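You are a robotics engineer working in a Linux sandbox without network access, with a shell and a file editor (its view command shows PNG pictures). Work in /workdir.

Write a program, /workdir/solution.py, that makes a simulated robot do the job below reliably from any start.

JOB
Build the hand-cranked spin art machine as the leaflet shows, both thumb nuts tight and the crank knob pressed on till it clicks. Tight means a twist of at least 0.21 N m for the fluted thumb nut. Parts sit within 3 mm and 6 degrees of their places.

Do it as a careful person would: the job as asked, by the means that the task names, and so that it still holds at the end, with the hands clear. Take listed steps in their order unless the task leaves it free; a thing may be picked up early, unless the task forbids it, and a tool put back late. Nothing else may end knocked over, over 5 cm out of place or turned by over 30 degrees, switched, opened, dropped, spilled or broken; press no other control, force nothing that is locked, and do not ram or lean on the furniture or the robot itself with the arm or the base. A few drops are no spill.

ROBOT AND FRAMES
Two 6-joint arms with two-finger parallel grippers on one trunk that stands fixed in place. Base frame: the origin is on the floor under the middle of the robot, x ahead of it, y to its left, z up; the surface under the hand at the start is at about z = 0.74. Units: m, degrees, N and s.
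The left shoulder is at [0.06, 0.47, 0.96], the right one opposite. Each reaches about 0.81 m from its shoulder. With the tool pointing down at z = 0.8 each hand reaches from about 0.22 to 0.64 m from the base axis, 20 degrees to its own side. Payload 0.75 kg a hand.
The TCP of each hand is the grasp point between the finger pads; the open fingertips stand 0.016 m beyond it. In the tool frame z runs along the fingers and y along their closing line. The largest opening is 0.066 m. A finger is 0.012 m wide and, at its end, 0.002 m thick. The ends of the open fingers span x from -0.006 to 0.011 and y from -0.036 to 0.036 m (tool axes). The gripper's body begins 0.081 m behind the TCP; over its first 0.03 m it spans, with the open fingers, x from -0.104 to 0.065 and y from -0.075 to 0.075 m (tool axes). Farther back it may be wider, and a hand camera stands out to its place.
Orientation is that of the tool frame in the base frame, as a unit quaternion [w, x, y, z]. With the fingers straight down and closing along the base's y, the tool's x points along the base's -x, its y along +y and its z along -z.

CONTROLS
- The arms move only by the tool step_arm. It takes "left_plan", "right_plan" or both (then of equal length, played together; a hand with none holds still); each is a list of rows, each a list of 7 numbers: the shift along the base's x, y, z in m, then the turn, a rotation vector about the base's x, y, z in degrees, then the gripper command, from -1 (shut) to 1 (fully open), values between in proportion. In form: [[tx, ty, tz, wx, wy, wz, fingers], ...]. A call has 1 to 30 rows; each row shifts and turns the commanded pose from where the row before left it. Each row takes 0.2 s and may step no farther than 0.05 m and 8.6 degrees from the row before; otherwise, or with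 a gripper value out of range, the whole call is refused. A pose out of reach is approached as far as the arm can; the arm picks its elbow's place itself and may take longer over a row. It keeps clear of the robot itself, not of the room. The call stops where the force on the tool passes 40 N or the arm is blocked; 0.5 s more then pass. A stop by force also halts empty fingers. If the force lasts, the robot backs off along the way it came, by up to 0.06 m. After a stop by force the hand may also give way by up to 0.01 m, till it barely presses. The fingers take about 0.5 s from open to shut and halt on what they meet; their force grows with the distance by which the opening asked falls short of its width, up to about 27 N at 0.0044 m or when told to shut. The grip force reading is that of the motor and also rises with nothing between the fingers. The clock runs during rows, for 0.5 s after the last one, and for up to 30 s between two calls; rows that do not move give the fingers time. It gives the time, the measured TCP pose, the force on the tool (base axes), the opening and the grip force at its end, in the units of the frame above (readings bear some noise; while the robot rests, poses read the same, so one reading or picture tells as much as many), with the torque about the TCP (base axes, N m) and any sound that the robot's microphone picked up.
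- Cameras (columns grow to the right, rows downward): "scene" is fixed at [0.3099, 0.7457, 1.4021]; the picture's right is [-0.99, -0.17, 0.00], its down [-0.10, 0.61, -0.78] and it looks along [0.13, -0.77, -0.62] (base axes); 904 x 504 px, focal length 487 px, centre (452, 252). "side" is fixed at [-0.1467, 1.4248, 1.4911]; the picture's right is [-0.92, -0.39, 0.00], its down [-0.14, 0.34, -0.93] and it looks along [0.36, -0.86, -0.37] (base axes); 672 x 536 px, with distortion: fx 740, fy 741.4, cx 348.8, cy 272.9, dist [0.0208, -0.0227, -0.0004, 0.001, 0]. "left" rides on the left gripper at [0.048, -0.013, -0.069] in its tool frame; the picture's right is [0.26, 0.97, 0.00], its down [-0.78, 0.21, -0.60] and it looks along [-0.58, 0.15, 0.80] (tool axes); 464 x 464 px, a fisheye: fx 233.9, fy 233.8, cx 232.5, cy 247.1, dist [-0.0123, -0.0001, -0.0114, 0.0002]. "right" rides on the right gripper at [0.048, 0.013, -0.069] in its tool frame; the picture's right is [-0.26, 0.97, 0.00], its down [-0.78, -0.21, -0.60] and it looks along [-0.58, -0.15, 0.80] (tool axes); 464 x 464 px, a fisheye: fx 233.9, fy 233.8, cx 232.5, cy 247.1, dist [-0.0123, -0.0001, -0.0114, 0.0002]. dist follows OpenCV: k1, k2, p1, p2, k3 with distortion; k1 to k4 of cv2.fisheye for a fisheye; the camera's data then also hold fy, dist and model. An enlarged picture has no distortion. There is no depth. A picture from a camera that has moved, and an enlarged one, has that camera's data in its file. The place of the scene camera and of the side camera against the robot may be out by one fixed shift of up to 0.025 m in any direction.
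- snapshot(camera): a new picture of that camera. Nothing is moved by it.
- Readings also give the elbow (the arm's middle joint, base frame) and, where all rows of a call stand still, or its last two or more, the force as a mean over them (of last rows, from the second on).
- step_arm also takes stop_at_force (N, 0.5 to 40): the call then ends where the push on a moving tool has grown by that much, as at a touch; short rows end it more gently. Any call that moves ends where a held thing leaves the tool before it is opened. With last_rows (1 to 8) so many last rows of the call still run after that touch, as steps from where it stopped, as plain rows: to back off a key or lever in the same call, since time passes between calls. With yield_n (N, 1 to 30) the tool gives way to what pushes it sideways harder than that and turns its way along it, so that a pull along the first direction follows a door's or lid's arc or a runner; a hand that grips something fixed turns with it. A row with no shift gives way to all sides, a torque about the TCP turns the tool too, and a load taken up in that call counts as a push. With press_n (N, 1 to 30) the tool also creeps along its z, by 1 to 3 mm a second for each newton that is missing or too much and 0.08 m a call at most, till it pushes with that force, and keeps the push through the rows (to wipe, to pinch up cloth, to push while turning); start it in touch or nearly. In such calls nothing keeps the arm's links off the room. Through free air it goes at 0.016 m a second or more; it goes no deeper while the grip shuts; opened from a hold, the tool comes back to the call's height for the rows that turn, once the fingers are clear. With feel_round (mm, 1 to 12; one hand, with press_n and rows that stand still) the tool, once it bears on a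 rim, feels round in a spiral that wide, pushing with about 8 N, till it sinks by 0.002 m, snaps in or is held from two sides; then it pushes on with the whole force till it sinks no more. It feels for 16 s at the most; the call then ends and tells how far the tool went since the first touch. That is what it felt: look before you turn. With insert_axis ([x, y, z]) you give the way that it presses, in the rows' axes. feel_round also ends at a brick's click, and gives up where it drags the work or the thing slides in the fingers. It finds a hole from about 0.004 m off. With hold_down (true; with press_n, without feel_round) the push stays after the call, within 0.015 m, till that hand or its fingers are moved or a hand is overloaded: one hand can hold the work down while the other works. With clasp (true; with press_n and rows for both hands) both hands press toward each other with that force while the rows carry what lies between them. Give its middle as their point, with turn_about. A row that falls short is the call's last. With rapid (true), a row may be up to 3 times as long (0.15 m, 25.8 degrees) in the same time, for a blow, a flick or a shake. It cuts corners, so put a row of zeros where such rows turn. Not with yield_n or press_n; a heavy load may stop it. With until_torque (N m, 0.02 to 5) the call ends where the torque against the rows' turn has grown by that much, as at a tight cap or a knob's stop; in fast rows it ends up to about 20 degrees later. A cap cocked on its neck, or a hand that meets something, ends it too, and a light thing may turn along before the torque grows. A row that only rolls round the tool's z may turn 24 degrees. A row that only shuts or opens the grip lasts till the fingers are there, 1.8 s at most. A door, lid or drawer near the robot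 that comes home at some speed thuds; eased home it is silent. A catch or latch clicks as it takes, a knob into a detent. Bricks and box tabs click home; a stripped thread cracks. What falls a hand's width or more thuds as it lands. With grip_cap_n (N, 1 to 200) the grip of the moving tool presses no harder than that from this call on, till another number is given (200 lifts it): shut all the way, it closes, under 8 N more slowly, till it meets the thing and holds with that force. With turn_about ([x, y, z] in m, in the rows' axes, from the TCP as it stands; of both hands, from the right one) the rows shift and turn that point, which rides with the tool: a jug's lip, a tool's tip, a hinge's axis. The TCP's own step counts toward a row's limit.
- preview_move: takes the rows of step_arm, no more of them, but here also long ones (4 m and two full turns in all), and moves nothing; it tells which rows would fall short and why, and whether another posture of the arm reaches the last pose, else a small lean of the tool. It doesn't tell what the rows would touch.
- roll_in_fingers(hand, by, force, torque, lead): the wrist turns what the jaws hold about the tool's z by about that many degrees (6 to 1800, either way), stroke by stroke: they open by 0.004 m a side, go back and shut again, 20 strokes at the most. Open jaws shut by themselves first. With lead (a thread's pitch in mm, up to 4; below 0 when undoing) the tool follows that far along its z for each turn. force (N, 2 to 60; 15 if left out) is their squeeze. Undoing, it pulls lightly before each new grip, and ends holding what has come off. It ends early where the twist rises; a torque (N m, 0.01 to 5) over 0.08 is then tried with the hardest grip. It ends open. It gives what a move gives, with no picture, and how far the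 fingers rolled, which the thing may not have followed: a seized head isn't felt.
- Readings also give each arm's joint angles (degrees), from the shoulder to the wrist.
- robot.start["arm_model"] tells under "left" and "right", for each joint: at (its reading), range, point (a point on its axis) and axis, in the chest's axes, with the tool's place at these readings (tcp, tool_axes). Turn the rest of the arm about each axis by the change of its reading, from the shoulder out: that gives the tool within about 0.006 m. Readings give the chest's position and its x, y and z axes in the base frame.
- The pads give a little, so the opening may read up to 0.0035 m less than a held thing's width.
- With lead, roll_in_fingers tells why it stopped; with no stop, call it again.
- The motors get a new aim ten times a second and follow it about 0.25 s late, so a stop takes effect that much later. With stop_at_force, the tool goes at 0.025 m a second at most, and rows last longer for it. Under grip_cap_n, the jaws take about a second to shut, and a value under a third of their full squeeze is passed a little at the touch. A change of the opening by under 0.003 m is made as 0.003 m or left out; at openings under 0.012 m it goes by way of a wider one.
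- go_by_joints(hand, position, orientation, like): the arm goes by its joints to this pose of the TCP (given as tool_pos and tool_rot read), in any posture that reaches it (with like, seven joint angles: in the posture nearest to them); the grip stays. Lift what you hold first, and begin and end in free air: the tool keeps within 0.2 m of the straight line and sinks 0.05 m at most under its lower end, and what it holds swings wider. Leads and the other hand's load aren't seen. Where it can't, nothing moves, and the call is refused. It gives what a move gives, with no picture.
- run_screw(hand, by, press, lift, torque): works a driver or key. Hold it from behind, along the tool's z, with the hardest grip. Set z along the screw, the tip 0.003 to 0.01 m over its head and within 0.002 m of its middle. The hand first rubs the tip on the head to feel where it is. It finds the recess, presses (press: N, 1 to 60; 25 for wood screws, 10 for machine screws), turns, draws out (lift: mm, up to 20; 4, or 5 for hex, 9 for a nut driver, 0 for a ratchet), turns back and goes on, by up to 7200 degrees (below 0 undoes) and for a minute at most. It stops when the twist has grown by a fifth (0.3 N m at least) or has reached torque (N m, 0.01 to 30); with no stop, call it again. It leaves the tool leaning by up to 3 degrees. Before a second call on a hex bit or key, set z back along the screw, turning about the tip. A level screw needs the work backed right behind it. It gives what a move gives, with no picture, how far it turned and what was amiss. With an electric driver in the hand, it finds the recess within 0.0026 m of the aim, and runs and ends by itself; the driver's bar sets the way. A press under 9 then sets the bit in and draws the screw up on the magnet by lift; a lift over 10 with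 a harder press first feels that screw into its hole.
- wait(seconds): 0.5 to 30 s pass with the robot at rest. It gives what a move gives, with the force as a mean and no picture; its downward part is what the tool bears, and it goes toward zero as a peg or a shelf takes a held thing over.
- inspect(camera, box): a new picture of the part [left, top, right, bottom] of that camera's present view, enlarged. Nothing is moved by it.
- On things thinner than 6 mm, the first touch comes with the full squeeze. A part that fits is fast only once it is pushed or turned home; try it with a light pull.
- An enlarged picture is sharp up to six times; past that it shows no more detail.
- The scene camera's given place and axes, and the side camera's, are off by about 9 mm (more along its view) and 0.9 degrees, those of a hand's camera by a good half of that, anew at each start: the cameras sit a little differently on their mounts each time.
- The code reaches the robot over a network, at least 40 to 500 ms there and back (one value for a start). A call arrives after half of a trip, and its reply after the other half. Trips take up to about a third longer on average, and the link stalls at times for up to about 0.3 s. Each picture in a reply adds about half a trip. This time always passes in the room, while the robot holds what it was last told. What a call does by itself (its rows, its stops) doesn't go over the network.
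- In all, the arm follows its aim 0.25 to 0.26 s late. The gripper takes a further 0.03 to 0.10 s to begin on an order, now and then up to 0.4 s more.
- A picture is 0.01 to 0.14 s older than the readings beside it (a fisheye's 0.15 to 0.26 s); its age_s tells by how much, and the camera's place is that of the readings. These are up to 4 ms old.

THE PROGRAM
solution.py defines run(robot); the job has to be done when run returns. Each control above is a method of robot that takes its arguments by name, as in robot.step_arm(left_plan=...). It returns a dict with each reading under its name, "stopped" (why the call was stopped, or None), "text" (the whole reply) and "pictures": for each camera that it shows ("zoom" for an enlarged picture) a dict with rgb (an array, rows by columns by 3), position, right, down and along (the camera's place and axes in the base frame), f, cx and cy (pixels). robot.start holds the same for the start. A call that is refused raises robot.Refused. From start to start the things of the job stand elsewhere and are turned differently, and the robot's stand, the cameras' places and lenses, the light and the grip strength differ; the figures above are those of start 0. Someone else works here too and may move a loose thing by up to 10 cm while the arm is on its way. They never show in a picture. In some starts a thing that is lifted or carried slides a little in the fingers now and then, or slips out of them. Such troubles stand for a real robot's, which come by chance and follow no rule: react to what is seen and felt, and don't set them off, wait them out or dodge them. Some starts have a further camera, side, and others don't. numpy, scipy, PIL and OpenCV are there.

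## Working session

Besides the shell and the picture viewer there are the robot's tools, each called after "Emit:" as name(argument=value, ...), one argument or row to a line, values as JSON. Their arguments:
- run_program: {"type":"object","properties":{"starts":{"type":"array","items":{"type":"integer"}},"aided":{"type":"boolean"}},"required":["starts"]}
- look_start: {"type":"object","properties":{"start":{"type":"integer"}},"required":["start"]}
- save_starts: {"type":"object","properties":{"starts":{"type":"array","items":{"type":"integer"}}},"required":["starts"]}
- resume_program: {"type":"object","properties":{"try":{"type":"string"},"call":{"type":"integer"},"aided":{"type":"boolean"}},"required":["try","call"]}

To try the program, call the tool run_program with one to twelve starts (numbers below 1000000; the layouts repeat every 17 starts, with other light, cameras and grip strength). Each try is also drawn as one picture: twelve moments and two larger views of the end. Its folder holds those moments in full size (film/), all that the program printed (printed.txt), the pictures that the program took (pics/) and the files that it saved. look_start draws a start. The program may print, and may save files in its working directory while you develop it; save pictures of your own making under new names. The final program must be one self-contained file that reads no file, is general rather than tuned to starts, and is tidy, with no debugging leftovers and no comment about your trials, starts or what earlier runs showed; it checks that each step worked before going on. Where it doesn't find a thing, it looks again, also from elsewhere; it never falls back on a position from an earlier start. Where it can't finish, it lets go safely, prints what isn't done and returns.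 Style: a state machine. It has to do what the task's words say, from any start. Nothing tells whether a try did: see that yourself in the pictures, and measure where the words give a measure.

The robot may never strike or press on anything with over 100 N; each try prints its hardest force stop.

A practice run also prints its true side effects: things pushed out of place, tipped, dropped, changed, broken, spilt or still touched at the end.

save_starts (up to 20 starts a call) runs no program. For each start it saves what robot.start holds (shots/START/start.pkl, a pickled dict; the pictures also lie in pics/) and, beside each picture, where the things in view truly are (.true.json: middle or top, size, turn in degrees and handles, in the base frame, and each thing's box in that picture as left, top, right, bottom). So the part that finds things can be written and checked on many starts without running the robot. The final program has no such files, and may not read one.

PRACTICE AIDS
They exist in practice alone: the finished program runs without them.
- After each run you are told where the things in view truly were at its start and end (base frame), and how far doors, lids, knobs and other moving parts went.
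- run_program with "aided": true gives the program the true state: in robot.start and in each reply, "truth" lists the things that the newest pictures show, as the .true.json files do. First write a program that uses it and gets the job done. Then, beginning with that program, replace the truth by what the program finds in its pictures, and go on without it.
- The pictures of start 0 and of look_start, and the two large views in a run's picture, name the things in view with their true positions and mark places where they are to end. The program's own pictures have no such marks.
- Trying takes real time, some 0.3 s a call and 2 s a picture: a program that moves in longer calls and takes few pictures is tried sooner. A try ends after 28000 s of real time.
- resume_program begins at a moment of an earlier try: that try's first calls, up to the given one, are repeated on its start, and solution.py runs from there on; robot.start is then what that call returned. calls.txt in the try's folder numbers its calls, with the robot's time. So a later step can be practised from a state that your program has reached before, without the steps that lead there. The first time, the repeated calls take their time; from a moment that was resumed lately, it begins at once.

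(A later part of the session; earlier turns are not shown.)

```bash
cd /workdir && sed -n 1,345p src/l_task.py
```

```text
from k_plan import *


# ---------------------------------------------------------------- the job

# A part, what it goes on, its seat there (mm), the heights over the seat at which it meets a guide (mm),
# and the angle after which it looks the same again if it is to lie in line with the base.
Step = collections.namedtuple("Step", "kind support seat entries period")
STEPS = (*(Step("bush", "base", (x, 0, BUSH_FOOT), (33,), 0) for x in (CRANK_X, MIDDLE_X, SPINDLE_X)),
         Step("crank gear", "base", (CRANK_X, 0, GEAR_FOOT), (25,), 90),
         Step("double gear", "base", (MIDDLE_X, 0, GEAR_FOOT), (25,), 0),
         Step("spindle gear", "base", (SPINDLE_X, 0, GEAR_FOOT), (25,), 90),
         *(Step("pillar", "base", (x, 0, PLATE_TOP), (59,), 0) for x in (STUD_X, -STUD_X)),
         Step("bridge", "base", (0, 0, BRIDGE_FOOT), (37, 21), 0),
         *(Step("nut", "base", (x, 0, BRIDGE_TOP), (10,), 0) for x in (STUD_X, -STUD_X)),
         Step("teal bottle", "base", (-STUD_X, HOLDER_Y, PLATE_TOP), (14.3,), 0),
         Step("pink bottle", "base", (-STUD_X, -HOLDER_Y, PLATE_TOP), (14.3,), 0),
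         Step("bowl", "bridge", (SPINDLE_X, 0, 8), (12,), 0),
         Step("cradle", "spindle gear", (0, 0, 57.3), (12.7,), 180),
         Step("canvas", "cradle", (0, 0, 17), (7,), 0),
         Step("ring", "bowl", (0, 0, RING_FOOT), (8.4,), 0),
         Step("crank arm", "crank gear", (0, 0, 41.5), (12.5,), 360),
         Step("knob", "crank arm", (CRANK_THROW, 0, 12), (15.8,), 0))
TURNS = {"bridge": (0,), "cradle": (0, 90, 180, 270), "canvas": (0, 180), "crank arm": (0, 90, 180, 270)}
# What turns with the works: a part, what rides on it, which of the two is gripped to turn them, and their period.
TURNING = (("crank arm", "knob", "knob", 360), ("cradle", "canvas", "cradle", 180))
LANDMARKS = ("bridge", "bowl", "ring")
PATIENCE = 12
PITCH, FLUTE, ROLL_END, STROKES = 0.00125, 45, 154, 13
FULL_TWIST, LASTING_TWIST = 0.4, 0.3
HALF_TOOTH = 13


class Builder:
    """The state machine. Each state is a method that gives the next state, or None at the end."""

    def __init__(self, robot):
        self.robot, self.world = robot, World(robot)
        self.arm = self.move = self.attempt = self.trouble = None
        self.surveyed = False
        self.begin(0)

    def begin(self, done):
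        self.done, self.tries, self.world.setbacks, self.world.shunned = done, collections.Counter(), 0, []
        self.scouted, self.tight, self.spin = False, False, 0.0

    def run(self, state):
        while state:
            try:
                state = state()
            except (Setback, self.robot.Refused, np.linalg.LinAlgError) as setback:
                self.trouble, state = setback, self.recover

    @property
    def step(self):
        return STEPS[min(self.done, len(STEPS) - 1)]

    @property
    def support(self):
        return self.world.first(self.step.support)

    @property
    def clicked(self):
        return any(arm.clicked for arm in self.world.arms.values())

    def count(self, what):
        self.tries[what] += 1
        return self.tries[what]

    # -- getting about

    def travel(self, arm, goal):
        for other in self.world.arms.values():
            if other is not arm:
                self.park(other)
        self.fly(arm, goal)

    def fly(self, arm, goal):
        self.arm, arm.parked = arm, False
        arm.take_aim()
        arm.glide(Space(self.world).route(arm, goal))

    def park(self, arm):
        if not arm.parked:
            self.fly(arm, pose(tool_rotation(0), (0.25, 0.42 * SIDES[arm.side], 1.03)))
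            arm.parked = True

    def rise(self, height=HOVER, pace=0.012):
        self.arm.line(within_reach(self.arm, raised(self.arm.hand, height)), pace, free=False)

    def view(self, arm, point, distance, heading=0, lean=0):
        """Brings the arm's camera to look at a point. Tells whether it can get there."""
        goal = viewpoint(Space(self.world), arm, point, distance, heading, lean)
        if goal is not None:
            arm.asked = OPEN
            self.travel(arm, goal)
            arm.rest()
        return goal is not None

    def nearer_arm(self, point):
        return self.world.arms["left" if point[1] > 0 else "right"]

    # -- finding things

    def calibrate(self):
        """Each arm learns its errors from its own fingers and from the base."""
        world = self.world
        for side, arm in world.arms.items():
            for x, y in ((0.43, 0.1), (0.43, -0.1), (0.35, 0.25), (0.5, 0.0), (0.35, -0.25)):
                if self.view(arm, (x, y * SIDES[side], TABLE_Z), 0.33, -15 * SIDES[side]) and arm.calibrate_mount() \
                        and (world.base in world.look(arm) if world.base else world.find_base(arm)):
                    break
            else:
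                raise Setback("the base is not to be seen")
            for heading, lean, distance in ((-60, 15, 0.3), (15, 25, 0.27)):
                if self.view(arm, world.base.middle + (0, 0.05 * SIDES[side], 0), distance, heading * SIDES[side], lean):
                    world.observe(arm, [arm.picture(), arm.close_up(world.base.points)], [world.base])
        return self.survey

    def vantages(self, wander=0.0):
        grid = np.array([(x, side * y, 0) for side in (-1, 1) for x, y in ((-0.1, 0.12), (0.15, 0.12), (0.15, 0.42), (-0.1, 0.42))])
        random = np.random.default_rng(self.count("vantages"))
        return [(self.world.base.pose[:3, 3] + offset + wander * random.uniform(-1, 1, 3) * (0.07, 0.12, 0),
                 wander * random.uniform(-70, 70)) for offset in grid]

    def scan(self, point, heading, distance, kinds):
        world, arm = self.world, self.nearer_arm(point)
        if self.view(arm, point, distance, heading):
            world.look(arm)
            if not world.leaflet:
                world.find_leaflet(arm)
            world.discover(arm, kinds or world.missing())

    def survey(self):
        for point, heading in self.vantages():
            self.scan(point, heading, 0.3, KIT)
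        for point, heading in self.vantages(1.0):
            if self.world.missing():
                self.scan(point, heading, 0.25, None)
        self.surveyed = True
        return self.choose

    def search(self):
        """Looks for the part that is due, first round where it was, and from new places each time."""
        world, kind = self.world, self.step.kind
        if self.count("search") > PATIENCE or self.tries["in vain"] > 4:
            self.trouble = f"the {kind} is not to be found"
            return self.give_up
        if self.tries["search"] > 1:
            world.fallen.add(kind)
        if self.tries["in vain"]:
            world.distrust()
        places = self.vantages(1.0)
        for lost in [thing for thing in world.things if thing.kind == kind and thing.doubted][-1:]:
            places.sort(key=lambda place: np.linalg.norm(place[0] - lost.middle))
            places = [(lost.middle, heading) for _, heading in places[:2]] + places
        known = len(world.loose(kind))
        for point, heading in places:
            if len(world.loose(kind)) <= known:
                self.scan(point, heading, 0.24, None)
        self.tries["in vain"] += not world.loose(kind)
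        return self.choose

    def scout(self):
        """Looks at the square that the next part goes on."""
        gear = self.support
        top = apply(gear.pose, (0, 0, self.step.seat[2] / 1e3))
        for arm in sorted(self.world.arms.values(), key=lambda arm: -top[1] * SIDES[arm.side]):
            for heading in (-30, 15):
                if self.view(arm, top, 0.16, heading * SIDES[arm.side], 10):
                    self.world.observe(arm, [arm.picture()], self.landmarks())
                    self.scouted = self.world.find_square(arm, gear)
                    if self.scouted:
                        return self.choose
        raise Setback(f"the square on the {gear.kind} is not to be seen")

    def landmarks(self):
        return [self.world.base] + [thing for thing in self.world.certain if thing.seat is not None and thing.kind not in SQUARES
                                    and thing.kind in (*LANDMARKS, self.step.support)]

    # -- choosing

    def seats(self, part):
        """The poses in which the part is in its place, and what it costs that they are out of line with the base."""
        step, support = self.step, self.support
        place = apply(support.pose, np.array(step.seat) / 1e3)
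        angles = yaw(support.pose) + support.square + np.array(TURNS.get(step.kind, ANY_WAY), float)
        askew = np.abs(wrapped(angles - yaw(self.world.base.pose), step.period or 360)) * bool(step.period)
        return np.array([pose(rot_z(angle - part.square), place) for angle in angles]), np.minimum(askew / 15, 1) + askew / 90

    def best_move(self):
        parts, seat = self.world.loose(self.step.kind), apply(self.support.pose, np.array(self.step.seat) / 1e3)
        parts = [part for part in parts if np.linalg.norm((part.middle - seat)[:2]) < 0.04] or parts
        move = cheapest_move(clearing(self.world) if self.step.kind == "teal bottle" else ())
        if move is NO_MOVE:
            move = plan(self.world, parts, *self.seats(parts[0]), self.step.entries[0] / 1e3 + 0.015)
        return move

    def choose(self):
        if self.done == len(STEPS):
            return self.straighten
        kind = self.step.kind
        if self.count("choice") % PATIENCE == 0:
            raise Setback(f"there is no headway with the {kind}")
        lost = kind in self.world.fallen and kind in self.world.missing()
        if not self.world.loose(kind) or lost and not self.tries["search"]:
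            return self.search
        if self.step.support in SQUARES and not self.scouted:
            return self.scout
        self.move = self.best_move()
        part = self.world.loose(kind)[0]
        if kind == "bridge" and self.move.cost > 7 and self.count("tow") <= 2 and self.push(part, towing(self.world, part)):
            return self.choose
        if self.move is NO_MOVE and self.count("shove") % 3 and self.push(part, shoving(self.world, part)):
            return self.choose
        if self.move is NO_MOVE:
            for part in self.world.loose(kind):
                part.doubted = True
            raise Setback(f"the {kind} can't be taken")
        return self.approach

    # -- fetching

    def hover(self, arm, part, grasp):
        """Goes over a part and looks whether it is still there."""
        self.travel(arm, within_reach(arm, backed(part.pose @ grasp, HOVER)))
        arm.rest()
        self.world.look(arm)
        there = self.world.confirm(arm, part, self.round_pad(part, grasp))
        if not there:
            self.world.fallen |= {part.kind} if self.count("gone") > 1 else set()
            self.world.discover(arm, self.world.missing())
        return there

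    @staticmethod
    def round_pad(part, grasp):
        points = part.points
        return points[np.linalg.norm(points - apply(part.pose @ grasp, PAD), axis=1) < 0.065]

    def approach(self):
        move = self.move
        arm, part, planned = move.arm, move.part, move.part.middle
        arm.asked, self.attempt = opening_for(move.grasp.width), part.pose @ move.grasp.taken
        if not self.hover(arm, part, move.grasp.taken):
            return self.choose
        if part.kind in SQUARES and tilt(part.pose) < 20:
            self.world.find_square(arm, part)
        self.move = self.best_move() if self.world.loose(self.step.kind) else NO_MOVE
        if self.move.part is not part or self.move.arm is not arm:
            if self.count("rethink") % 2 or np.linalg.norm(part.middle - planned) > 0.008:
                return self.choose
            self.move = move
        off = difference(backed(part.pose @ self.move.grasp.taken, HOVER), arm.hand)
        arm.asked = opening_for(self.move.grasp.width)
        if np.linalg.norm(off[:2]) > 0.012 or np.linalg.norm(off[3:]) > 0.15:
            if not self.hover(arm, part, self.move.grasp.taken):
                return self.choose
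        return self.take

    def reach_down(self, arm, part, grasp):
        """Lowers the fingers to a pose on the part, with a last look on the way."""
        arm.home_in(within_reach(arm, backed(part.pose @ grasp, HOVER)), PAD, 0.003, tries=2)
        arm.line(backed(part.pose @ grasp, 0.012), 0.015)
        arm.rest()
        view = arm.picture()
        if part.seat is not None:
            self.world.observe(arm, [view], self.landmarks())
        elif not self.world.confirm(arm, part, self.round_pad(part, grasp)):
            raise Setback(f"the {part.kind} is not where it was")
        goal = part.pose @ grasp
        arm.line(backed(goal, 0.004), 0.006)
        arm.home_in(backed(goal, 0.004), PAD, 0.0012, 0.03, 3)
        arm.line(goal, 0.004, free=False)
        arm.home_in(goal, PAD, 0.0015, 0.03, 1, free=False)

    def take(self):
        arm, part, grasp = self.arm, self.move.part, self.move.grasp
        self.attempt = part.pose @ grasp.taken
        self.reach_down(arm, part, grasp.taken)
        arm.grip(0)
        if not self.grips():
            self.world.belief.reset(part, on_table(part))
            raise Setback(f"the fingers missed the {part.kind}")
        self.world.things.remove(part)
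        arm.held, arm.grasp = part, grasp.held
        if part.points[:, 2].min() < TABLE_Z + 0.004 and not part.propped:
            part.home = part.pose
        part.propped = False
        if part.kind == "nut" and self.depth_on_guide() and tilt(part.pose) < 5:
            return self.tighten
        self.lift()
        arm.rest()
        self.look_at_hold()
        self.attempt = None
        return self.carry

    def depth_on_guide(self):
        """How far down the held part is on the guide that leads to its seat."""
        arm = self.arm
        off = difference(arm.hand @ inv(arm.grasp), self.seats(arm.held)[0][0])
        return max(self.step.entries[0] / 1e3 - off[2], 0) * (np.linalg.norm(off[:2]) < 0.005)

    def lift(self):
        self.rise(0.015 + self.depth_on_guide(), 0.008)

    def grips(self):
        return -0.006 < self.arm.opening - self.move.grasp.width < 0.003

    def look_at_hold(self, *also):
        arm = self.arm
        if not self.grips():
            raise Setback(f"the {arm.held.kind} has slipped")
        arm.own_things()
        views = [arm.picture(), arm.close_up(np.vstack([self.round_pad(arm.held, arm.grasp), *also]))]
        self.world.check_hold(arm, views)
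        return views

    def push(self, part, way):
        """Slides a part over the table with the shut fingers. Tells whether there was a way to try."""
        if not way:
            return False
        (arm, touch, slide), before = way, part.pose
        arm.asked = 0.02
        if self.hover(arm, part, touch) and np.linalg.norm(difference(part.pose, before)[3:]) < 0.4:
            arm.grip(0)
            self.reach_down(arm, part, touch)
            part.pose = shift(*slide) @ part.pose
            self.world.belief.reset(part, spread([8, 8, 0.3], [0.3, 0.3, 4]))
            with contextlib.suppress(Stopped):
                arm.line(part.pose @ touch, 0.005, free=False, stop_at_force=28)
            arm.line(shift(*-0.004 * unit(slide)) @ arm.hand, free=False)
            self.rise()
            arm.asked = OPEN
            self.hover(arm, part, touch)
        return True

    # -- placing

    @property
    def goal(self):
        move = self.move
        return self.seats(move.part)[0][move.seat] @ pose(rot_z(self.spin)) if move.spot is None else move.spot

    def hand_over_goal(self, height):
        return raised(self.goal, height) @ self.arm.grasp
```

```bash
cd /workdir && sed -n 345,680p src/l_task.py
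```

```text
        return raised(self.goal, height) @ self.arm.grasp

    def carry(self):
        self.spin, height = 0.0, self.step.entries[0] / 1e3 if self.move.spot is None else 0.0
        self.travel(self.arm, within_reach(self.arm, self.hand_over_goal(height + 0.012)))
        return self.insert if self.move.spot is None else self.set_down

    @property
    def offset(self):
        """The twist that takes the held part from its goal to where it is."""
        return difference(self.arm.hand @ inv(self.arm.grasp), self.goal)

    def sink(self, height, pace=0.005, free=False):
        """Lowers the part in one go till its foot is so high over its goal."""
        self.arm.line(self.hand_over_goal(height), pace, free=free)

    def feed(self, height, sway=0.0015, twist=0.0, patience=9, clear=np.inf, stride=0.002):
        """Lowers the part in small steps, so that it presses lightly at most. Where it is held up, it is worked
        sideways and to and fro. Above the height `clear` it touches nothing. Tells whether it got down."""
        arm, bias, stalls, lowest = self.arm, np.zeros(2), 0, self.offset[2]
        lever = np.clip(arm.held.shape.radius, 0.04, 0.16)
        while self.offset[2] > height + 0.001 and stalls < patience:
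            level = max(self.offset[2] - stride, height) - 0.0005 * min(stalls, 4)
            search = max(stalls - 2, 0)
            aside = bias + sway * min(search / 2, 1.5) * np.array([np.cos(2.4 * search), np.sin(2.4 * search)])
            turn = np.radians(twist) * min(stalls, 4) / 4 * (-1) ** stalls
            arm.nudge(twisted(self.goal, np.r_[aside, level, 0, 0, turn]) @ arm.grasp, inv(arm.grasp)[:3, 3], lever,
                      free=level > clear)
            stalls = stalls + 1 if self.offset[2] > lowest - 0.0008 else 0
            lowest = min(lowest, self.offset[2]) if stalls == 0 else lowest
            bias = np.clip(bias - 0.6 * self.offset[:2], -0.002, 0.002) if stalls in (1, 2) else bias * 0.7
        return self.offset[2] <= height + 0.001

    def set_down(self):
        self.arm.rest()
        self.look_at_hold()
        self.sink(0.005)
        self.feed(0.0, 0.0, patience=2, clear=0.002)
        return self.topple if self.move.topples else self.release

    def topple(self):
        """Lets a tilted part fall on its feet, and draws the fingers out from under it."""
        arm, part = self.arm, self.arm.held
        self.hand_over()
        arm.grip(OPEN)
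        arm.line(within_reach(arm, arm.hand @ shift(z=-0.05 - 0.4 * min(part.shape.radius, 0.1))), 0.01, free=False)
        self.rise()
        part.doubted = True
        self.world.fallen.add(part.kind)
        return self.choose

    def line_up(self, entry):
        """Looks at the part and its seat, and brings the part's mouth right over its guide."""
        arm, world = self.arm, self.world
        arm.rest()
        guide = apply(self.goal, np.outer((0, entry), UP))
        views = self.look_at_hold(guide)
        if arm.held.score < GOOD_FIT and self.count("unclear") <= 2:
            raise Setback(f"it is unclear how the {arm.held.kind} is held")
        world.observe(arm, views, self.landmarks())
        for height in (entry + 0.008, entry + 0.004):
            if self.offset[2] > height + 0.0015:
                self.sink(height, 0.004, free=True)
        self.centre(min(self.offset[2], entry + 0.004), free=True)
        if np.linalg.norm(self.offset[:2]) > 0.004:
            self.tries["retry"] += 1
            raise Setback(f"the {arm.held.kind} can't be brought over its seat")

    def centre(self, height, free=False):
        arm = self.arm
        arm.home_in(self.hand_over_goal(height), inv(arm.grasp)[:3, 3], 0.0009, np.clip(arm.held.shape.radius, 0.04, 0.16), 3,
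                    free=free)

    def ease(self):
        """Frees a part that is held up on its guide: lifts it a little, sets it straight and turns a gear's teeth on."""
        height = self.offset[2] + 0.003
        self.sink(height)
        self.arm.rest()
        self.look_at_hold()
        if "gear" in self.step.kind:
            self.spin += np.sign(self.arm.rolled) * HALF_TOOTH / self.count("spin") ** 0.5
        self.sink(height)
        self.centre(height)

    def insert(self):
        step = self.step
        for arm in self.world.arms.values():
            arm.clicked = False
        for entry in [entry / 1e3 for entry in step.entries]:
            self.line_up(entry)
            if step.kind == "nut":
                for patience in (3, 7):
                    if self.offset[2] > entry - 0.001:
                        self.feed(entry - 0.003, patience=patience, clear=entry)
                return self.tighten
            if not self.feed(max(entry - 0.006, 0.0), twist=4 * (step.kind in TURNS), clear=entry):
                raise Setback(f"the {step.kind} does not go on")
        low = 0.003 if step.kind == "knob" else 0.001
        for attempt in range(3):
            if attempt:
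                self.ease()
            self.feed(low, 0.0005, 4 * ("gear" in step.kind), patience=4, stride=0.002 if step.kind == "knob" else 0.004)
            if self.offset[2] < low + 0.0025:
                return self.release
        raise Setback(f"the {step.kind} does not go home")

    def hand_over(self):
        """The held part is taken to stay where it is."""
        arm = self.arm
        arm.own_things()
        self.world.add(arm.held, on_table(arm.held))
        arm.held = None

    def let_go(self):
        self.arm.grip(opening_for(self.move.grasp.width))
        self.arm.line(within_reach(self.arm, backed(self.arm.hand, HOVER)), 0.012, free=False)

    def release(self):
        arm, part, goal = self.arm, self.arm.held, self.goal
        self.hand_over()
        self.let_go()
        if self.move.spot is not None:
            part.pose = goal
            self.hover(arm, part, self.move.grasp.held)
            return self.choose
        return self.press if part.kind == "knob" else self.check

    def tighten(self):
        """Screws the nut down stroke by stroke, briskly while it is high, till it takes the full twist."""
        arm, height, turned = self.arm, self.offset[2], 0.0
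        start = shift(*(self.goal[:3, 3] - apply(arm.hand, ON_AXIS))[:2]) @ arm.hand
        self.hand_over()
        for _ in range(STROKES):
            before = arm.rolled
            brisk = height - (turned + ROLL_END - before) / 360 * PITCH > 0.0006
            try:
                arm.roll(ROLL_END - before, 23.9 if brisk else 8, until_torque=0.2)
            except Stopped:
                self.tight = self.grips() and self.twist_home()
            turned += arm.rolled - before
            if self.tight or not self.grips():
                break
            arm.grip(opening_for(self.move.grasp.width))
            arm.take_aim()
            arm.roll(-FLUTE * ((arm.rolled + ROLL_END + 8) // FLUTE), 23.9)
            lower = arm.joints_for(raised(start, -min(turned / 360 * PITCH, height)))
            arm.home_in(arm.hand_at(np.r_[lower[:5], arm.q[5]]), PAD, 0.001, tries=2, free=False)
            arm.grip(0)
        self.let_go()
        return self.check

    def twist_home(self):
        """Turns on a little at a time. Tells whether the nut has taken the full twist."""
        arm = self.arm
        for _ in range(14):
            arm.roll(1.2, 2)
            if arm.twist > FULL_TWIST:
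                arm.rest(1.0)
                if arm.twist > LASTING_TWIST:
                    return True
        return False

    def press(self):
        """Pushes the knob down with the shut fingers, harder and harder till it clicks."""
        knob = self.move.part
        arm, touch = pressing(self.world, knob)
        arm.asked = OPEN
        self.travel(arm, within_reach(arm, raised(knob.pose @ touch, 0.03)))
        arm.rest()
        found, aside = self.measure(), np.zeros(2)
        if found.score < GOOD_FIT or np.linalg.norm(difference(found.pose, self.goal)[:2]) > 0.004:
            return self.check
        top = pose(knob.pose[:3, :3], found.pose[:3, 3]) @ touch
        arm.grip(0)
        for height in (0.008, 0.003):
            arm.line(raised(top, height), 0.005)
        arm.home_in(raised(top, 0.003), (0, 0, TIP), 0.001, 0.03, 3)
        with contextlib.suppress(Stopped):
            for depth in np.arange(0.003, 0.06, 0.003):
                aside += 0.7 * arm.miss(top, (0, 0, TIP))[:2]
                arm.follow([arm.joints_for(shift(*aside, -depth) @ top)], free=False)
                if self.clicked or arm.force[2] > 36:
                    break
        self.rise(0.004, 0.002)
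        self.rise(0.03)
        arm.grip(OPEN)
        return self.check

    def measure(self):
        """The part as one look finds it near its seat."""
        arm, world, part = self.arm, self.world, self.move.part
        part.pose = self.goal
        views = [arm.picture(), arm.close_up(self.round_pad(part, self.move.grasp.held))]
        world.observe(arm, views, self.landmarks())
        others, tries = [thing for thing in world.scene(arm) if thing is not part], []
        for height in np.arange(0, self.step.entries[0] / 1e3, 0.006):
            tries.append(Thing(part.kind, raised(self.goal, height)))
            tries[-1].score = fit_alone(views, arm.camera, tries[-1], others, spread([1, 1, 3], [2, 2, 10]), 5).overall
            if tries[-1].score > GOOD_FIT + 0.15:
                break
        return max(tries, key=lambda thing: thing.score)

    def in_seat(self, found):
        off = difference(found.pose, self.goal)
        return found.score > GOOD_FIT and np.linalg.norm(off[:2]) < 0.003 and tilt(found.pose) < 4 \
            and abs(off[2]) < (0.003 if self.tight else 0.002)

    def check(self):
        """Looks whether the part is in its seat, if need be from other sides. If it isn't, it counts as loose again."""
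        arm, world, part = self.arm, self.world, self.move.part
        arm.rest()
        world.settle()
        last_known, looks = part.pose, [self.measure()]
        for heading in (-45, 0):
            if not self.in_seat(looks[-1]) and self.view(arm, part.middle, 0.17 + part.shape.radius, heading * SIDES[arm.side], 25):
                looks.append(self.measure())
        if part.kind == "knob" and self.in_seat(looks[-1]) and not self.clicked:
            self.trouble = "the knob does not click"
            return self.press if self.count("press") < 3 else self.give_up
        if not (self.in_seat(looks[-1]) or part.kind == "knob" and self.clicked) or part.kind == "nut" and not self.tight:
            found = max(looks, key=lambda thing: thing.score)
            part.doubted = found.score < GOOD_FIT
            part.pose = last_known if part.doubted else found.pose
            world.fallen.add(part.kind)
            world.belief.tie(part, world.base, spread([1, 1, 1.5], [1, 1, 5]))
            raise Setback(f"the {part.kind} is not in its seat")
        part.pose = pose(rot_z(yaw(looks[-1].pose)), (*looks[-1].pose[:2, 3], self.goal[2, 3]))
        part.seat, part.doubted = inv(world.base.pose) @ part.pose, False
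        world.settle()
        self.begin(self.done + 1)
        return self.choose

    def straighten(self):
        """The press on the knob may have turned the works. Brings the crank, then the cradle, in line with the base."""
        world = self.world
        for wheel, rider, handle, period in TURNING:
            wheel, rider, handle = map(world.first, (wheel, rider, handle))
            seat = next(step.seat for step in STEPS if step.kind == rider.kind)
            rider.seat = wheel.seat @ shift(*np.array(seat) / 1e3)
            rider.pose = world.base.pose @ rider.seat
            arm = self.nearer_arm(wheel.middle - (0, 0.03, 0))
            for heading in (-30, 10):
                if self.view(arm, rider.middle, 0.2, heading * SIDES[arm.side], 5):
                    world.observe(arm, [arm.picture()], [world.base, *map(world.first, LANDMARKS)])
                    if world.find_turn(arm, wheel, rider, range(-90, 90, 10)):
                        break
            askew = wrapped(yaw(wheel.pose) - yaw(world.base.pose), period)
            if abs(askew) > 3.5 and self.count(wheel.kind) <= 3:
                self.turn(handle, -askew, wheel.pose[:3, 3], (wheel, rider))
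                return self.straighten
        return self.finish

    def turn(self, handle, degrees, axis, riders):
        """Grips a seated part and swings it about an upright axis."""
        move = cheapest_move(Planner(self.world, handle, [swung(handle.pose, degrees, axis)]).direct())
        if move is not NO_MOVE:
            arm, opening = move.arm, opening_for(move.grasp.width)
            arm.asked = opening
            self.travel(arm, within_reach(arm, raised(handle.pose @ move.grasp.held, HOVER)))
            arm.rest()
            self.world.observe(arm, [arm.picture()], [self.world.base, *map(self.world.first, LANDMARKS)])
            self.reach_down(arm, handle, move.grasp.held)
            arm.grip(0)
            start = arm.hand
            arm.glide([swung(start, angle, axis) for angle in np.linspace(0, degrees, 12)], 0.004, free=False)
            arm.home_in(swung(start, degrees, axis), PAD, 0.001, tries=2, free=False)
            for thing in riders:
                thing.pose = swung(thing.pose, degrees, axis)
                thing.seat = inv(self.world.base.pose) @ thing.pose
            arm.grip(opening)
            self.rise()

    # -- ends

    def recover(self):
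        """Gets the hand free after a setback. A held part is tried again, and now and then taken anew."""
        arm, world = self.arm, self.world
        world.setbacks += 1
        if world.setbacks > PATIENCE:
            return self.give_up
        if self.attempt is not None:
            world.shunned, self.attempt = [*world.shunned, self.attempt], None
        if arm and arm.held and self.grips():
            self.lift()
            if self.count("retry") < 3 and arm.held.score > GOOD_FIT:
                return self.carry
            self.tries["retry"] = 0
            return self.put_back
        over_seat = arm and arm.held and self.move.spot is None and np.linalg.norm(self.offset[:2]) < 0.06
        if arm and arm.held:
            arm.held.doubted = True
            world.fallen.add(arm.held.kind)
            self.hand_over()
        if arm:
            arm.grip(max(arm.asked, opening_for(arm.opening)))
            self.rise()
        return self.check if over_seat else self.choose if self.surveyed else self.calibrate

    def put_back(self):
        if self.move.part.home is not None:
            self.move = self.move._replace(spot=self.move.part.home, topples=False)
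        return self.carry

    def give_up(self):
        """Tells what is not done, and sets down what is held."""
        left = [step.kind for step in STEPS[self.done:]] or ["lining up the crank and the cradle"]
        print(f"Not done: {', '.join(left)} ({self.trouble})")
        arm = self.arm
        with contextlib.suppress(Setback, self.robot.Refused):
            if arm and arm.held and arm.held.home is not None:
                self.lift()
                self.put_back()
                self.carry()
                self.set_down()
        with contextlib.suppress(Setback, self.robot.Refused):
            if arm:
                if arm.held:
                    self.hand_over()
                arm.grip(max(arm.asked, opening_for(arm.opening)))
                self.rise()
        return self.finish

    def finish(self):
        for arm in 2 * list(self.world.arms.values()):
            with contextlib.suppress(Setback, self.robot.Refused):
                self.park(arm)


def run(robot):
    builder = Builder(robot)
    builder.run(builder.calibrate)
```

```bash
cd /workdir && cat src/i_world.py && cat dev/harness.py
```

```text
from h_find import *


# ---------------------------------------------------------------- what is known of the things on the table

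KIT = {**dict.fromkeys(KEY_COLOURS, 1), "bush": 3, "pillar": 2, "nut": 2}
SMALL = ("bush", "pillar", "nut", "knob", "crank arm", "spindle gear")
LOPSIDED = ("bridge", "knob", "crank arm")
DECK = Shape([Solid(None, block(770, 833, 356, 1220))])
LEAFLET_STAND = Shape([Solid(None, block(0, 3, 480, 260, (0, 135)))])
TABLE_LOW, TABLE_HIGH = np.array([-0.25, -0.7]), np.array([0.5, 0.7])


def on_table(thing):
    """How far off a part may be that was found on the table, or propped on something."""
    wide = 3 + 50 * thing.shape.radius
    if thing.propped:
        return spread(wide, 8)
    return spread([wide, wide, 0.3], [0.3, 0.3, {"nut": 15, "spindle gear": 10}.get(thing.kind, 4 if wide > 6 else 8)])


class World:
    def __init__(self, robot):
        self.belief = Belief()
        self.arms = {side: Arm(robot, side, self.belief) for side in SIDES}
        self.things = [Thing("deck", shift(), DECK)]
        self.base = self.leaflet = None
        self.fallen, self.setbacks, self.shunned = set(), 0, []

    @property
    def certain(self):
        return [thing for thing in self.things if not thing.doubted]

    def scene(self, arm):
        return self.certain + arm.own_things()

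    def first(self, kind):
        """The thing of a kind; if there are several, one that is seated."""
        return min((thing for thing in self.things if thing.kind == kind), key=lambda thing: thing.seat is None)

    def loose(self, kind):
        return [thing for thing in self.things if thing.kind == kind and thing.seat is None and not thing.doubted]

    def missing(self):
        kinds = [thing.kind for thing in self.certain]
        kinds += [arm.held.kind for arm in self.arms.values() if arm.held]
        return [kind for kind, count in KIT.items() if kinds.count(kind) < count]

    def distrust(self):
        """A part that is not to be found may have been taken for another."""
        for kind in SMALL:
            kin = sorted((thing for thing in self.certain if thing.kind == kind), key=lambda thing: (thing.seat is None, -thing.score))
            for rank, thing in enumerate(kin):
                thing.doubted = thing.seat is None and (rank >= KIT[kind] or thing.score < 0.8)

    def add(self, thing, root):
        self.things.append(thing)
        self.belief.reset(thing, root)

    def observe(self, arm, views, subjects):
        """Learns from a fit of the subjects and gives those that fit. What is seated rides with the base."""
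        seen = self.belief.observe(arm, views, subjects, self.certain) if subjects else []
        for thing in self.things:
            if thing.seat is not None and thing in seen:
                thing.seat = inv(self.base.pose) @ thing.pose
            elif thing.seat is not None:
                thing.pose = self.base.pose @ thing.seat
        return seen

    def look(self, arm):
        """Takes a picture, learns from the loose things in it and doubts those that it should show but doesn't."""
        view = arm.picture()
        near = [thing for thing in self.certain if thing.seat is None and view.shows(arm.pixels(thing.points)).mean() > 0.25
                and np.linalg.norm(thing.middle - arm.camera[:3, 3]) < 0.38 + thing.shape.radius]
        seen = self.observe(arm, [view], [thing for thing in near if thing is self.base])
        parts = [thing for thing in near if thing.kind in KIT]
        seen += self.observe(arm, [view], parts)
        for thing in parts:
            if thing not in seen:
                again = Thing(thing.kind, thing.pose)
                others = [other for other in self.scene(arm) if other is not thing]
                fit = fit_alone([view], arm.camera, again, others, on_table(thing))
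                if fit.count[0] >= 20 and fit.overall > GOOD_FIT + 0.1:
                    thing.pose = again.pose
                    self.belief.reset(thing, on_table(thing) / 2)
                thing.doubted = fit.count[0] >= 20 and fit.overall < GOOD_FIT - 0.1
        return seen

    def confirm(self, arm, part, points):
        """Takes a close look at these points of a loose part. Tells whether it is there, and learns how it lies."""
        views = [arm.view, arm.close_up(points)]
        others = [thing for thing in self.scene(arm) if thing is not part]
        if part.kind in LOPSIDED:
            about = part.middle if part.kind != "bridge" else part.pose[:3, 3]
            tries = [Thing(part.kind, swung(part.pose, angle, about)) for angle in (0, 180)]
            scores = [fit_alone(views, arm.camera, thing, others, on_table(part)).overall for thing in tries]
            if scores[1] > max(scores[0] + 0.03, GOOD_FIT):
                part.pose, part.doubted = tries[1].pose, False
                self.belief.reset(part, on_table(part) / 2)
        near, far = Thing(part.kind, part.pose), Thing(part.kind, part.pose)
        stays = fit_alone(views, arm.camera, near, others, on_table(part) / 4).overall
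        if fit_alone(views, arm.camera, far, others, on_table(part)).overall > max(stays + 0.05, GOOD_FIT):
            part.pose, part.doubted = far.pose, False
            self.belief.reset(part, on_table(part) / 2)
        part.doubted = part.doubted or not self.observe(arm, views, [part])
        if part.kind == "canvas" and not part.doubted:
            self.find_face(arm, part)
        return not part.doubted

    def find_face(self, arm, canvas):
        """The back of the canvas has a wooden rim. Turns the canvas's pose over if it shows the wrong face."""
        facing = unit(arm.camera[:3, 3] - canvas.middle) @ canvas.pose[:3, 2]
        rim = [(x, y, 0.016 * (facing > 0)) for x in np.linspace(-0.045, 0.045, 10) for y in (-0.0205, 0.0205)]
        pixels = arm.pixels(apply(canvas.pose, np.array(rim)))
        hue, sat, _ = hue_sat_value(arm.view.sample(pixels[None]))
        wooden = np.mean((sat > 0.2) & (np.abs(hue - 40) < 20))
        if abs(facing) > 0.4 and (wooden > 0.3 if facing > 0 else wooden < 0.1):
            canvas.pose = canvas.pose @ pose(rot([np.pi, 0, 0]), (0, 0, 0.016))
            self.belief.reset(canvas, on_table(canvas) / 2)

    def find_square(self, arm, gear):
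        """Finds how the square end of a gear's shaft is turned. Tells whether that worked."""
        tries = [Thing("square", gear.pose @ pose(rot_z(angle)), SQUARES[gear.kind]) for angle in range(0, 90, 15)]
        view, others = arm.close_up(tries[0].points), [thing for thing in self.scene(arm) if thing is not gear]
        others.append(Thing(gear.kind, gear.pose, UNDER_SQUARES[gear.kind]))
        fit = max((fit_alone([view], arm.camera, thing, others, spread(1, [0.3, 0.3, 6])) for thing in tries),
                  key=lambda fit: fit.overall)
        gear.square = yaw(inv(gear.pose) @ fit.subjects[0].pose)
        return fit.overall > 0.45

    def find_turn(self, arm, wheel, rider, angles):
        """Finds how far a seated part has turned with what rides on it. Tells whether that worked."""
        view, axis, fits = arm.close_up(np.vstack([wheel.points, rider.points])), wheel.pose[:3, 3], []
        others = [thing for thing in self.scene(arm) if thing not in (wheel, rider)]
        root = np.vstack([np.zeros((6, 6)), *(lever(thing.pose[:3, 3] - axis) @ spread(0.8, [0.3, 0.3, 6]) for thing in (wheel, rider))])
        for angle in angles:
            pair = [Thing(thing.kind, swung(thing.pose, angle, axis)) for thing in (wheel, rider)]
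            fits.append(Fit([view], arm.camera, pair, pair + others, root, 5))
        best = max(fits, key=lambda fit: fit.overall)
        for thing, found in zip((wheel, rider), best.subjects) if best.overall > GOOD_FIT else ():
            thing.pose, thing.seat, thing.doubted = found.pose, inv(self.base.pose) @ found.pose, False
        return best.overall > GOOD_FIT

    def check_hold(self, arm, views):
        """Measures how the part sits in the fingers. Tells whether that worked."""
        hand, part, things = arm.hand, arm.held, self.scene(arm)
        axes = np.kron(np.eye(2), hand[:3, :3])
        axes[:3, 3:] = np.cross(hand[:3, :3].T, part.pose[:3, 3] - apply(hand, PAD)).T
        near, wide = axes @ spread([2, 0.7, 2], [1.5, 3, 2.5]), axes @ spread([4, 1, 4], [3, 9, 6])
        slides = [sign * 1.4 * wide[:, k] for k in (4, 0, 2) for sign in (-1, 1)]
        best, part.score, lead = None, 0.0, 0.0
        for root, slide in ((near, 0), (wide, 0), *((wide, slide) for slide in slides)):
            again = Thing(part.kind, twisted(part.pose, np.zeros(6) + slide))
            score = fit_alone(views, arm.camera, again, [t for t in things if t is not part], root, 5).overall
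            merit = score - 0.015 * np.sum(np.linalg.solve(wide, difference(again.pose, part.pose)) ** 2)
            if merit > lead + 0.04:
                best, part.score, lead = again, score, merit
            if lead > 0.78:
                break
        if part.score > GOOD_FIT:
            arm.grasp = inv(best.pose) @ hand
        return part.score > GOOD_FIT

    def settle(self):
        """After a touch the base may have shifted, and what is seated with it."""
        self.belief.loosen(self.base, spread([0.7, 0.7, 0], [0, 0, 0.2]))
        for thing in self.certain:
            if thing.seat is not None:
                self.belief.tie(thing, self.base, spread(0.5, [0.3, 0.3, 0.2 if thing.kind == "bridge" else 4]))

    def find_base(self, arm):
        view = arm.picture()
        root = np.hstack([np.vstack([spread(3, 2.5), np.zeros((6, 6))]),
                          np.vstack([np.zeros((6, 6)), spread([6, 6, 0.3], [0.1, 0.1, 3])])])
        for at in Scan(view, arm.camera, self.scene(arm)).bases():
            base = Thing("base", at)
            if Fit([view], arm.camera, [base], self.things + [base], root, 6, riders=arm.own_things()).overall > 0.6:
                self.base = base
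                self.add(base, spread([15, 15, 0.3], [0.1, 0.1, 3]))
                return bool(self.observe(arm, [view], [base]))
        return False

    def find_leaflet(self, arm):
        """The leaflet stands somewhere behind the base. It is in the way, and its drawings are not parts."""
        tries = [Thing("leaflet", pose(rot_z(-90), self.base.pose[:3, 3] + (0.235, y, 0))) for y in np.arange(-0.3, 0.31, 0.06)]
        fits = [fit_alone([arm.view], arm.camera, thing, self.scene(arm), spread([25, 25, 0.5], [0.5, 0.5, 5]), 5)
                for thing in tries]
        best = max(fits, key=lambda fit: fit.overall * (fit.count[0] > 80))
        if best.overall > 0.82 and best.count[0] > 80:
            self.leaflet = best.subjects[0]
            stand = Thing("stand", self.leaflet.pose, LEAFLET_STAND)
            self.things = [thing for thing in self.things if thing.kind not in KIT
                           or LEAFLET_STAND.distance(apply(inv(stand.pose), thing.middle[None]) * [1, 1, 0])[0] > 0]
            self.things += [self.leaflet, stand]

    def discover(self, arm, kinds):
        """Searches the newest picture for parts of these kinds, the large ones first. Gives those found."""
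        if {"nut", "knob", "pillar"} & set(kinds):
            kinds = {"nut", "knob", "pillar", *kinds}
        found, close_ups = [], []
        for small in (False, True):
            group = [kind for kind in KIT if kind in kinds and (kind in SMALL) == small]
            scan = Scan(arm.view, arm.camera, self.scene(arm)) if group else None
            offers = [self.examine(arm, scan, guesses, close_ups)
                      for kind in group for guesses in scan.candidates(kind, kind in self.fallen)]
            for thing in sorted(filter(None, offers), key=lambda thing: -thing.score):
                rivals = [other for other in self.certain if overlapping(thing, other)]
                if (thing.kind in self.missing() or thing.kind not in self.fallen) and \
                        all(other.kind in KIT and other.seat is None and other.score < thing.score - 0.1 for other in rivals):
                    self.things = [other for other in self.things if other not in rivals]
                    self.add(thing, on_table(thing))
                    found.append(thing)
        if found:
            self.observe(arm, [arm.view, *close_ups], found)
            self.things = [thing for thing in self.things if thing not in found or thing.score > GOOD_FIT - 0.1]
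        missing = self.missing()
        self.things = [thing for thing in self.things if not thing.doubted or thing.kind in missing]
        return found

    def examine(self, arm, scan, guesses, close_ups):
        """The best of some guesses at a thing, if its edges are where they should be."""
        things, offers = self.scene(arm), []
        for thing in guesses:
            fallen, place = thing.kind in self.fallen, (thing.middle - self.base.pose[:3, 3])[:2]
            if scan.in_sight(thing) < (0.5 if fallen else 0.75) or (place < TABLE_LOW).any() or (place > TABLE_HIGH).any():
                continue
            if fallen and not thing.propped:
                guesses.append(copy.copy(thing))
                guesses[-1].propped = True
            thing.score = fit_alone([arm.view], arm.camera, thing, things, on_table(thing), 4 + 2 * thing.propped).overall
            if thing.kind in SMALL and thing.score > 0.5:
                inside = apply(inv(arm.camera), thing.points)
                if not any(view.shows(view.project(inside)).all() for view in close_ups):
                    close_ups.append(arm.close_up(thing.points))
                view = max(close_ups, key=lambda view: view.shows(view.project(inside)).mean())
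                thing.score = fit_alone([view], arm.camera, thing, things, on_table(thing) / 2).overall
            thing.score -= 0.08 * thing.propped
            colour = KEY_COLOURS[thing.kind]
            least = 0.82 if colour == "white" else 0.7 if colour == "steel" and tilt(thing.pose) > 10 else GOOD_FIT
            if thing.score > least and thing.points[:, 2].min() > TABLE_Z - 0.005 and (colour != "white" or scan.stands_out(thing)):
                offers.append(thing)
        return max(offers, key=lambda thing: thing.score, default=None)


def overlapping(a, b):
    if np.linalg.norm(a.middle - b.middle) > a.shape.radius + b.shape.radius:
        return False
    depth = -0.004 if a.propped else -0.001
    return any(np.mean(one.shape.distance(apply(inv(one.pose), other.points)) < depth) > 0.08
               or one.shape.distance(apply(inv(one.pose), other.middle[None]))[0] < depth for one, other in ((a, b), (b, a))) \
        or np.linalg.norm(a.middle - b.middle) < 0.008 + 0.3 * min(a.shape.radius, b.shape.radius) * (a.kind == b.kind)
"""Dev harness: logging, checkpoints, resume. Settings in /workdir/dev/ctl.json: {"resume": [folder, n], "stop": done, "setbacks": n}"""
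import sys,os,json,time,io,traceback; sys.path[:0]=['/workdir/src','/workdir/dev']
os.environ.setdefault('OMP_NUM_THREADS','1')
import pickle,resource,re
import l_task, i_world, f_belief, e_vision, g_arm
from l_task import *
cv2.setNumThreads(1)
np.set_printoptions(precision=1,suppress=True,linewidth=250)
REG={**{'S'+k:v for k,v in SHAPES.items()},**{'Q'+k:v for k,v in SQUARES.items()},**{'U'+k:v for k,v in UNDER_SQUARES.items()},'F1':FINGERS[1],'F-1':FINGERS[-1],'palm':PALM,'deck':DECK,'stand':LEAFLET_STAND}
BACK={id(v):k for k,v in REG.items()}
class P(pickle.Pickler):
    def persistent_id(s,o):
        if isinstance(o,Proxy): return 'robot'
        if isinstance(o,View): return ('view',o.white,o.size,o.f,o.middle,o.fisheye,getattr(o,'radii',None) if o.fisheye else None)
        return BACK.get(id(o))
class U(pickle.Unpickler):
    robot=None
    def persistent_load(s,k):
        if isinstance(k,tuple):
            v=View.__new__(View); _,v.white,v.size,v.f,v.middle,v.fisheye,v.radii=k; v.angles=np.linspace(0,1.45,3000); return v
        return s.robot if k=='robot' else REG[k]
def loadp(path,robot=None):
    u=U(open(path,'rb')); u.robot=robot; return u.load()
class Halt(Exception): pass
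class Proxy:
    def __init__(s,r,n=0): s.r,s.n,s.start,s.Refused,s.t,s.texts=r,n,r.start,r.Refused,0,open('texts.txt','w')
    def __getattr__(s,k):
        f=getattr(s.r,k)
        def g(**a):
            s.n+=1
            try: r=f(**a)
            except s.Refused as e: log('REFUSED',k,e); raise
            s.t=r.get('t',s.t) or s.t
            for p in r.get('pictures',{}).values(): p['n']=s.n
            if 'truth' in r: s.truth=r['truth']
            if k not in('snapshot','inspect'):
                extra=' | '.join(l for l in r['text'].split('\n') if not l.startswith(('left_','right_','chest','t:')))
                print(s.n,k,{x:y for x,y in a.items() if 'plan' not in x},extra,[(x,y) for x,y in r.items() if 'sound' in x],file=s.texts,flush=True)
                if r.get('stopped') or 'out of reach' in extra or k=='roll_in_fingers' or 'press_n' in a or any(w in extra for w in('heard',)): log('  !',k,re.sub(r"\w+ joints allow[^|]*",'',extra)[:300],[(r[x+'_tool_pos'],r[x+'_force']) for x in SIDES if x+'_plan' in a])
            return r
        return g
LOG=None; R=None; FITS=[]
def log(*a): print('%d %.0fs'%(R.n,R.t),*a,file=LOG,flush=True)
def mm(x): return np.asarray(x)*1e3
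def tw(x): return np.r_[x[:3]*1e3,np.degrees(x[3:])]
_v=View.__init__
def vinit(s,p,white=None): _v(s,p,white); s.n=p.get('n',0); s.meta={k:v for k,v in p.items() if k!='rgb'}
View.__init__=vinit
def snap(tag,views,camera,subjects,things):
    FITS.append(dict(n=R.n,tag=tag,views=[(v.n,v.meta,v.white) for v in views],camera=camera,sub=[(t.kind,t.pose,BACK.get(id(t.shape))) for t in subjects],things=[(t.kind,t.pose,BACK.get(id(t.shape))) for t in things if t not in subjects]))
def wrap(cls,name,after,before=None):
    f=getattr(cls,name)
    def g(s,*a,**k):
        b=before(s,*a,**k) if before else None
        r=f(s,*a,**k); after(s,r,b,*a,**k); return r
    setattr(cls,name,g)
def _obs(W,r,b,arm,views,subs):
    if subs:
        log('  obs',arm.side[0],'d',tw(difference(arm.hand,b)),' '.join('%s%s:%.0f'%('' if t in r else '~',t.kind,t.score*100) for t in subs)); snap('obs',views,arm.camera,subs,W.scene(arm))
wrap(World,'observe',_obs,lambda W,arm,v,s:arm.hand)
def _hold(W,r,b,arm,views):
    d=difference(inv(arm.grasp),inv(b)); log('  hold',r,'%.0f'%(arm.held.score*100),'moved(tool)',tw(d),'open %.1f'%(arm.opening*1e3)); sc=W.scene(arm); snap('hold',views,arm.camera,[arm.held],sc)
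wrap(World,'check_hold',_hold,lambda W,arm,v:arm.grasp)
wrap(World,'discover',lambda W,r,b,arm,k:log('  found',[(t.kind,round(t.score*100),tuple(np.round(t.middle*1e3).astype(int).tolist()),round(tilt(t.pose)),*'P'*t.propped) for t in r],'missing',W.missing(),*(('truth',truth_of(BB[0].step.kind)) if W.fallen else ())) or snap('disc',[arm.view],arm.camera,[],W.scene(arm)))
wrap(World,'find_square',lambda W,r,b,arm,g:log('  square',r,'%.1f'%g.square,'vs base %.1f'%((yaw(g.pose)+g.square-yaw(W.base.pose)+45)%90-45)))
wrap(World,'look',lambda W,r,b,arm:[log('  doubted',t.kind,mm(t.pose[:2,3])) for t in W.things if t.doubted and t not in b],lambda W,arm:[t for t in W.things if t.doubted])
wrap(World,'find_leaflet',lambda W,r,b,arm:log('  leaflet',W.leaflet and mm(W.leaflet.pose[:2,3]-W.base.pose[:2,3])))
wrap(Arm,'calibrate_mount',lambda a,r,b:log('  mount',r))
wrap(Arm,'home_in',lambda a,r,b,goal,point,*x,**k:R.n>b and log('  home %.1f in %d'%(r*1e3,R.n-b),tw(difference(a.hand@shift(*point),goal@shift(*point)))),lambda a,*x,**k:R.n)
def off(B): return tw(difference(B.arm.hand@inv(B.arm.grasp),B.goal))
wrap(Builder,'sink',lambda B,r,b,h,*x,**k:log('  sink to %.1f'%(h*1e3),off(B)))
TR=[]
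wrap(Arm,'nudge',lambda a,r,b,*x,**k:a.held and BB and TR.append('(%.1f %.1f|%.1f)'%tuple(off(BB[0])[:3])))
BB=[]
wrap(Builder,'feed',lambda B,r,b,h,*x,**k:log('  feed to %.1f'%(h*1e3),r,''.join(TR),off(B)[3:],'F',B.arm.force),lambda *a,**k:TR.clear())
def _mv(B,m,b):
    if m.part: log('  plan %.1f'%m.cost,m.arm.side,m.part.kind,mm(m.part.pose[:2,3]),'lean %.0f'%(180-tilt(m.part.pose@m.grasp.taken)),'seat' if m.spot is None else 'spot %s tilt %.0f'%(mm(m.spot[:2,3]),tilt(m.spot)),'cpu %.1f'%(time.process_time()-b))
wrap(Builder,'best_move',_mv,lambda B:time.process_time())
wrap(Arm,'roll',lambda a,r,b,d,*x,**k:d>0 and log('  roll %.0f -> %.1f twist %.2f open %.1f'%(d,a.rolled,a.twist,a.opening*1e3),mm(apply(a.hand,ON_AXIS)-BB[0].goal[:3,3])))
wrap(World,'find_turn',lambda W,r,b,arm,w,ri,an:log('  turn',w.kind,r,'%.1f'%wrapped(yaw(w.pose)-yaw(W.base.pose),180)))
wrap(Arm,'follow',lambda a,r,b,*x,**k:a.asked==0 and not a.held and a.force[2]>7 and log('  push',mm(apply(a.hand,(0,0,TIP))),a.force))
wrap(Builder,'twist_home',lambda B,r,b:log('  twisted',r,'%.2f'%B.arm.twist))
wrap(Arm,'take_aim',lambda a,r,b:b and log('  aim',a.side),lambda a:a.astray)
wrap(Builder,'push',lambda B,r,b,p,w:log('  PUSH',p.kind,w and (w[0].side,mm(w[2]),'lean %.0f'%(180-tilt(p.pose@w[1])),p.doubted)))
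wrap(Builder,'ease',lambda B,r,b:log('  EASE',B.spin))
_fa=e_vision.fit_alone
def fa(views,camera,thing,things,root,rounds=4):
    b=thing.pose; r=_fa(views,camera,thing,things,root,rounds); log('  alone',thing.kind,'%.0f'%(r.overall*100),tw(difference(thing.pose,b))); snap('alone',views,camera,[thing],things); return r
l_task.fit_alone=fa
Thing.propped=False
def truth_of(kind):
    name={'bush':'bush','pillar':'pillar','bridge':'bridge','teal bottle':'bottle','pink bottle':'bottle','canvas':'mini canvas','cradle':'cradle'}.get(kind,kind); T=getattr(R,'__dict__',{}).get('truth') or []
    T=T.get('things',T) if isinstance(T,dict) else T
    return [(np.round(mm(t['centre'])).astype(int).tolist(),t['yaw'],t['tilt']) for t in T if name in t['name']]
def inject(B,rng):
    arm=B.arm; play=arm.play
    def p(rows,**o):
        del arm.play; k=int(rng.integers(2,max(min(len(rows),9),2)+1)); rows=np.array(rows)[:k+2][-30:] if len(rows)<=30 else np.array(rows)[:min(k+2,30)]; k=min(k,len(rows)-1)
        g=np.r_[np.full(k,-1.),np.full(len(rows)-k,min(1,2*(arm.opening+.008)/OPEN-1))]
        arm.read(R.step_arm(**{arm.side+'_plan':np.c_[rows,g].tolist()})); arm.read(R.step_arm(**{arm.side+'_plan':[[0,0,0,0,0,0,1 if arm.opening>.05 else g[-1]]]})); arm.aim,arm.way,arm.astray=forward(arm.side,arm.q)[0],np.zeros(6),True
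        arm.own_things(); log('DROP',arm.held.kind,k,mm(arm.held.middle)); raise Stopped('injected')
    arm.play=p
def run(robot):
    global LOG,R
    ctl=json.load(open('/workdir/dev/ctl.json')); LOG=open('log.txt','w'); os.makedirs('ck',exist_ok=True); R=Proxy(robot)
    if ctl.get('resume') and robot.start.get('t',0)>0:
        folder,n=ctl['resume'][os.getcwd().split('start')[-1]]; R.n=n; B,name=loadp('/workdir/runs/%s/ck/%d.pkl'%(folder,n),R); state=getattr(B,name); B.tight=getattr(B,'tight',False); [setattr(a,'clicked',getattr(a,'clicked',False)) for a in B.world.arms.values()]; exec(ctl.get('exec',''),globals(),{'B':B})
        if ctl.get('state'): state=getattr(B,ctl['state'])
    else: B=Builder(R); state=B.calibrate
    start=int(os.getcwd().split('start')[-1]); rng=np.random.default_rng(start+ctl.get('seed',0)); dropped=set(); lo,hi,prob=ctl.get('drops',{}).get(str(start),(0,0,0))
    BB.append(B); setbacks=0; t0=time.time()
    try:
        while state:
            name=state.__name__
            if ctl.get('nonuts') and B.done in(9,10) and name=='choose': B.done=11
            if name in('choose','insert','tighten','press','release','take','survey','check','finish'): P(open('ck/%d.pkl'%R.n,'wb')).dump((B,name))
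            if B.done>=ctl.get('stop',99) or hi and B.done>hi: break
            if B.tries['in vain']>=ctl.get('searches',9) or B.world.setbacks>=ctl.get('setbacks',99) or name=='give_up' and hi:
                if hi and B.done in(9,10,11,12,15,16) and not B.arm.held and name in('choose','give_up'): log('SETBACK SKIP',B.step.kind); B.begin(B.done+1); state=B.choose; continue
                if name!='recover': break
            if name=='carry' and lo<=B.done<=hi and B.done not in dropped and B.move.spot is None:
                dropped.add(B.done)
                if rng.random()<prob and not B.arm.astray and all(a.parked or a is B.arm for a in B.world.arms.values()): inject(B,rng)
            log(name.upper(),B.done,B.step.kind)
            try: state=state()
            except (Setback,robot.Refused,np.linalg.LinAlgError) as e:
                log('SETBACK',e); B.trouble,state=e,B.recover; setbacks+=1
    except Exception: log('CRASH',traceback.format_exc())
    log('END done',B.done,'real %.0f cpu %.0f rss %d'%(time.time()-t0,time.process_time(),resource.getrusage(0).ru_maxrss/1024)); pickle.dump(FITS,open('fits.pkl','wb'))
```

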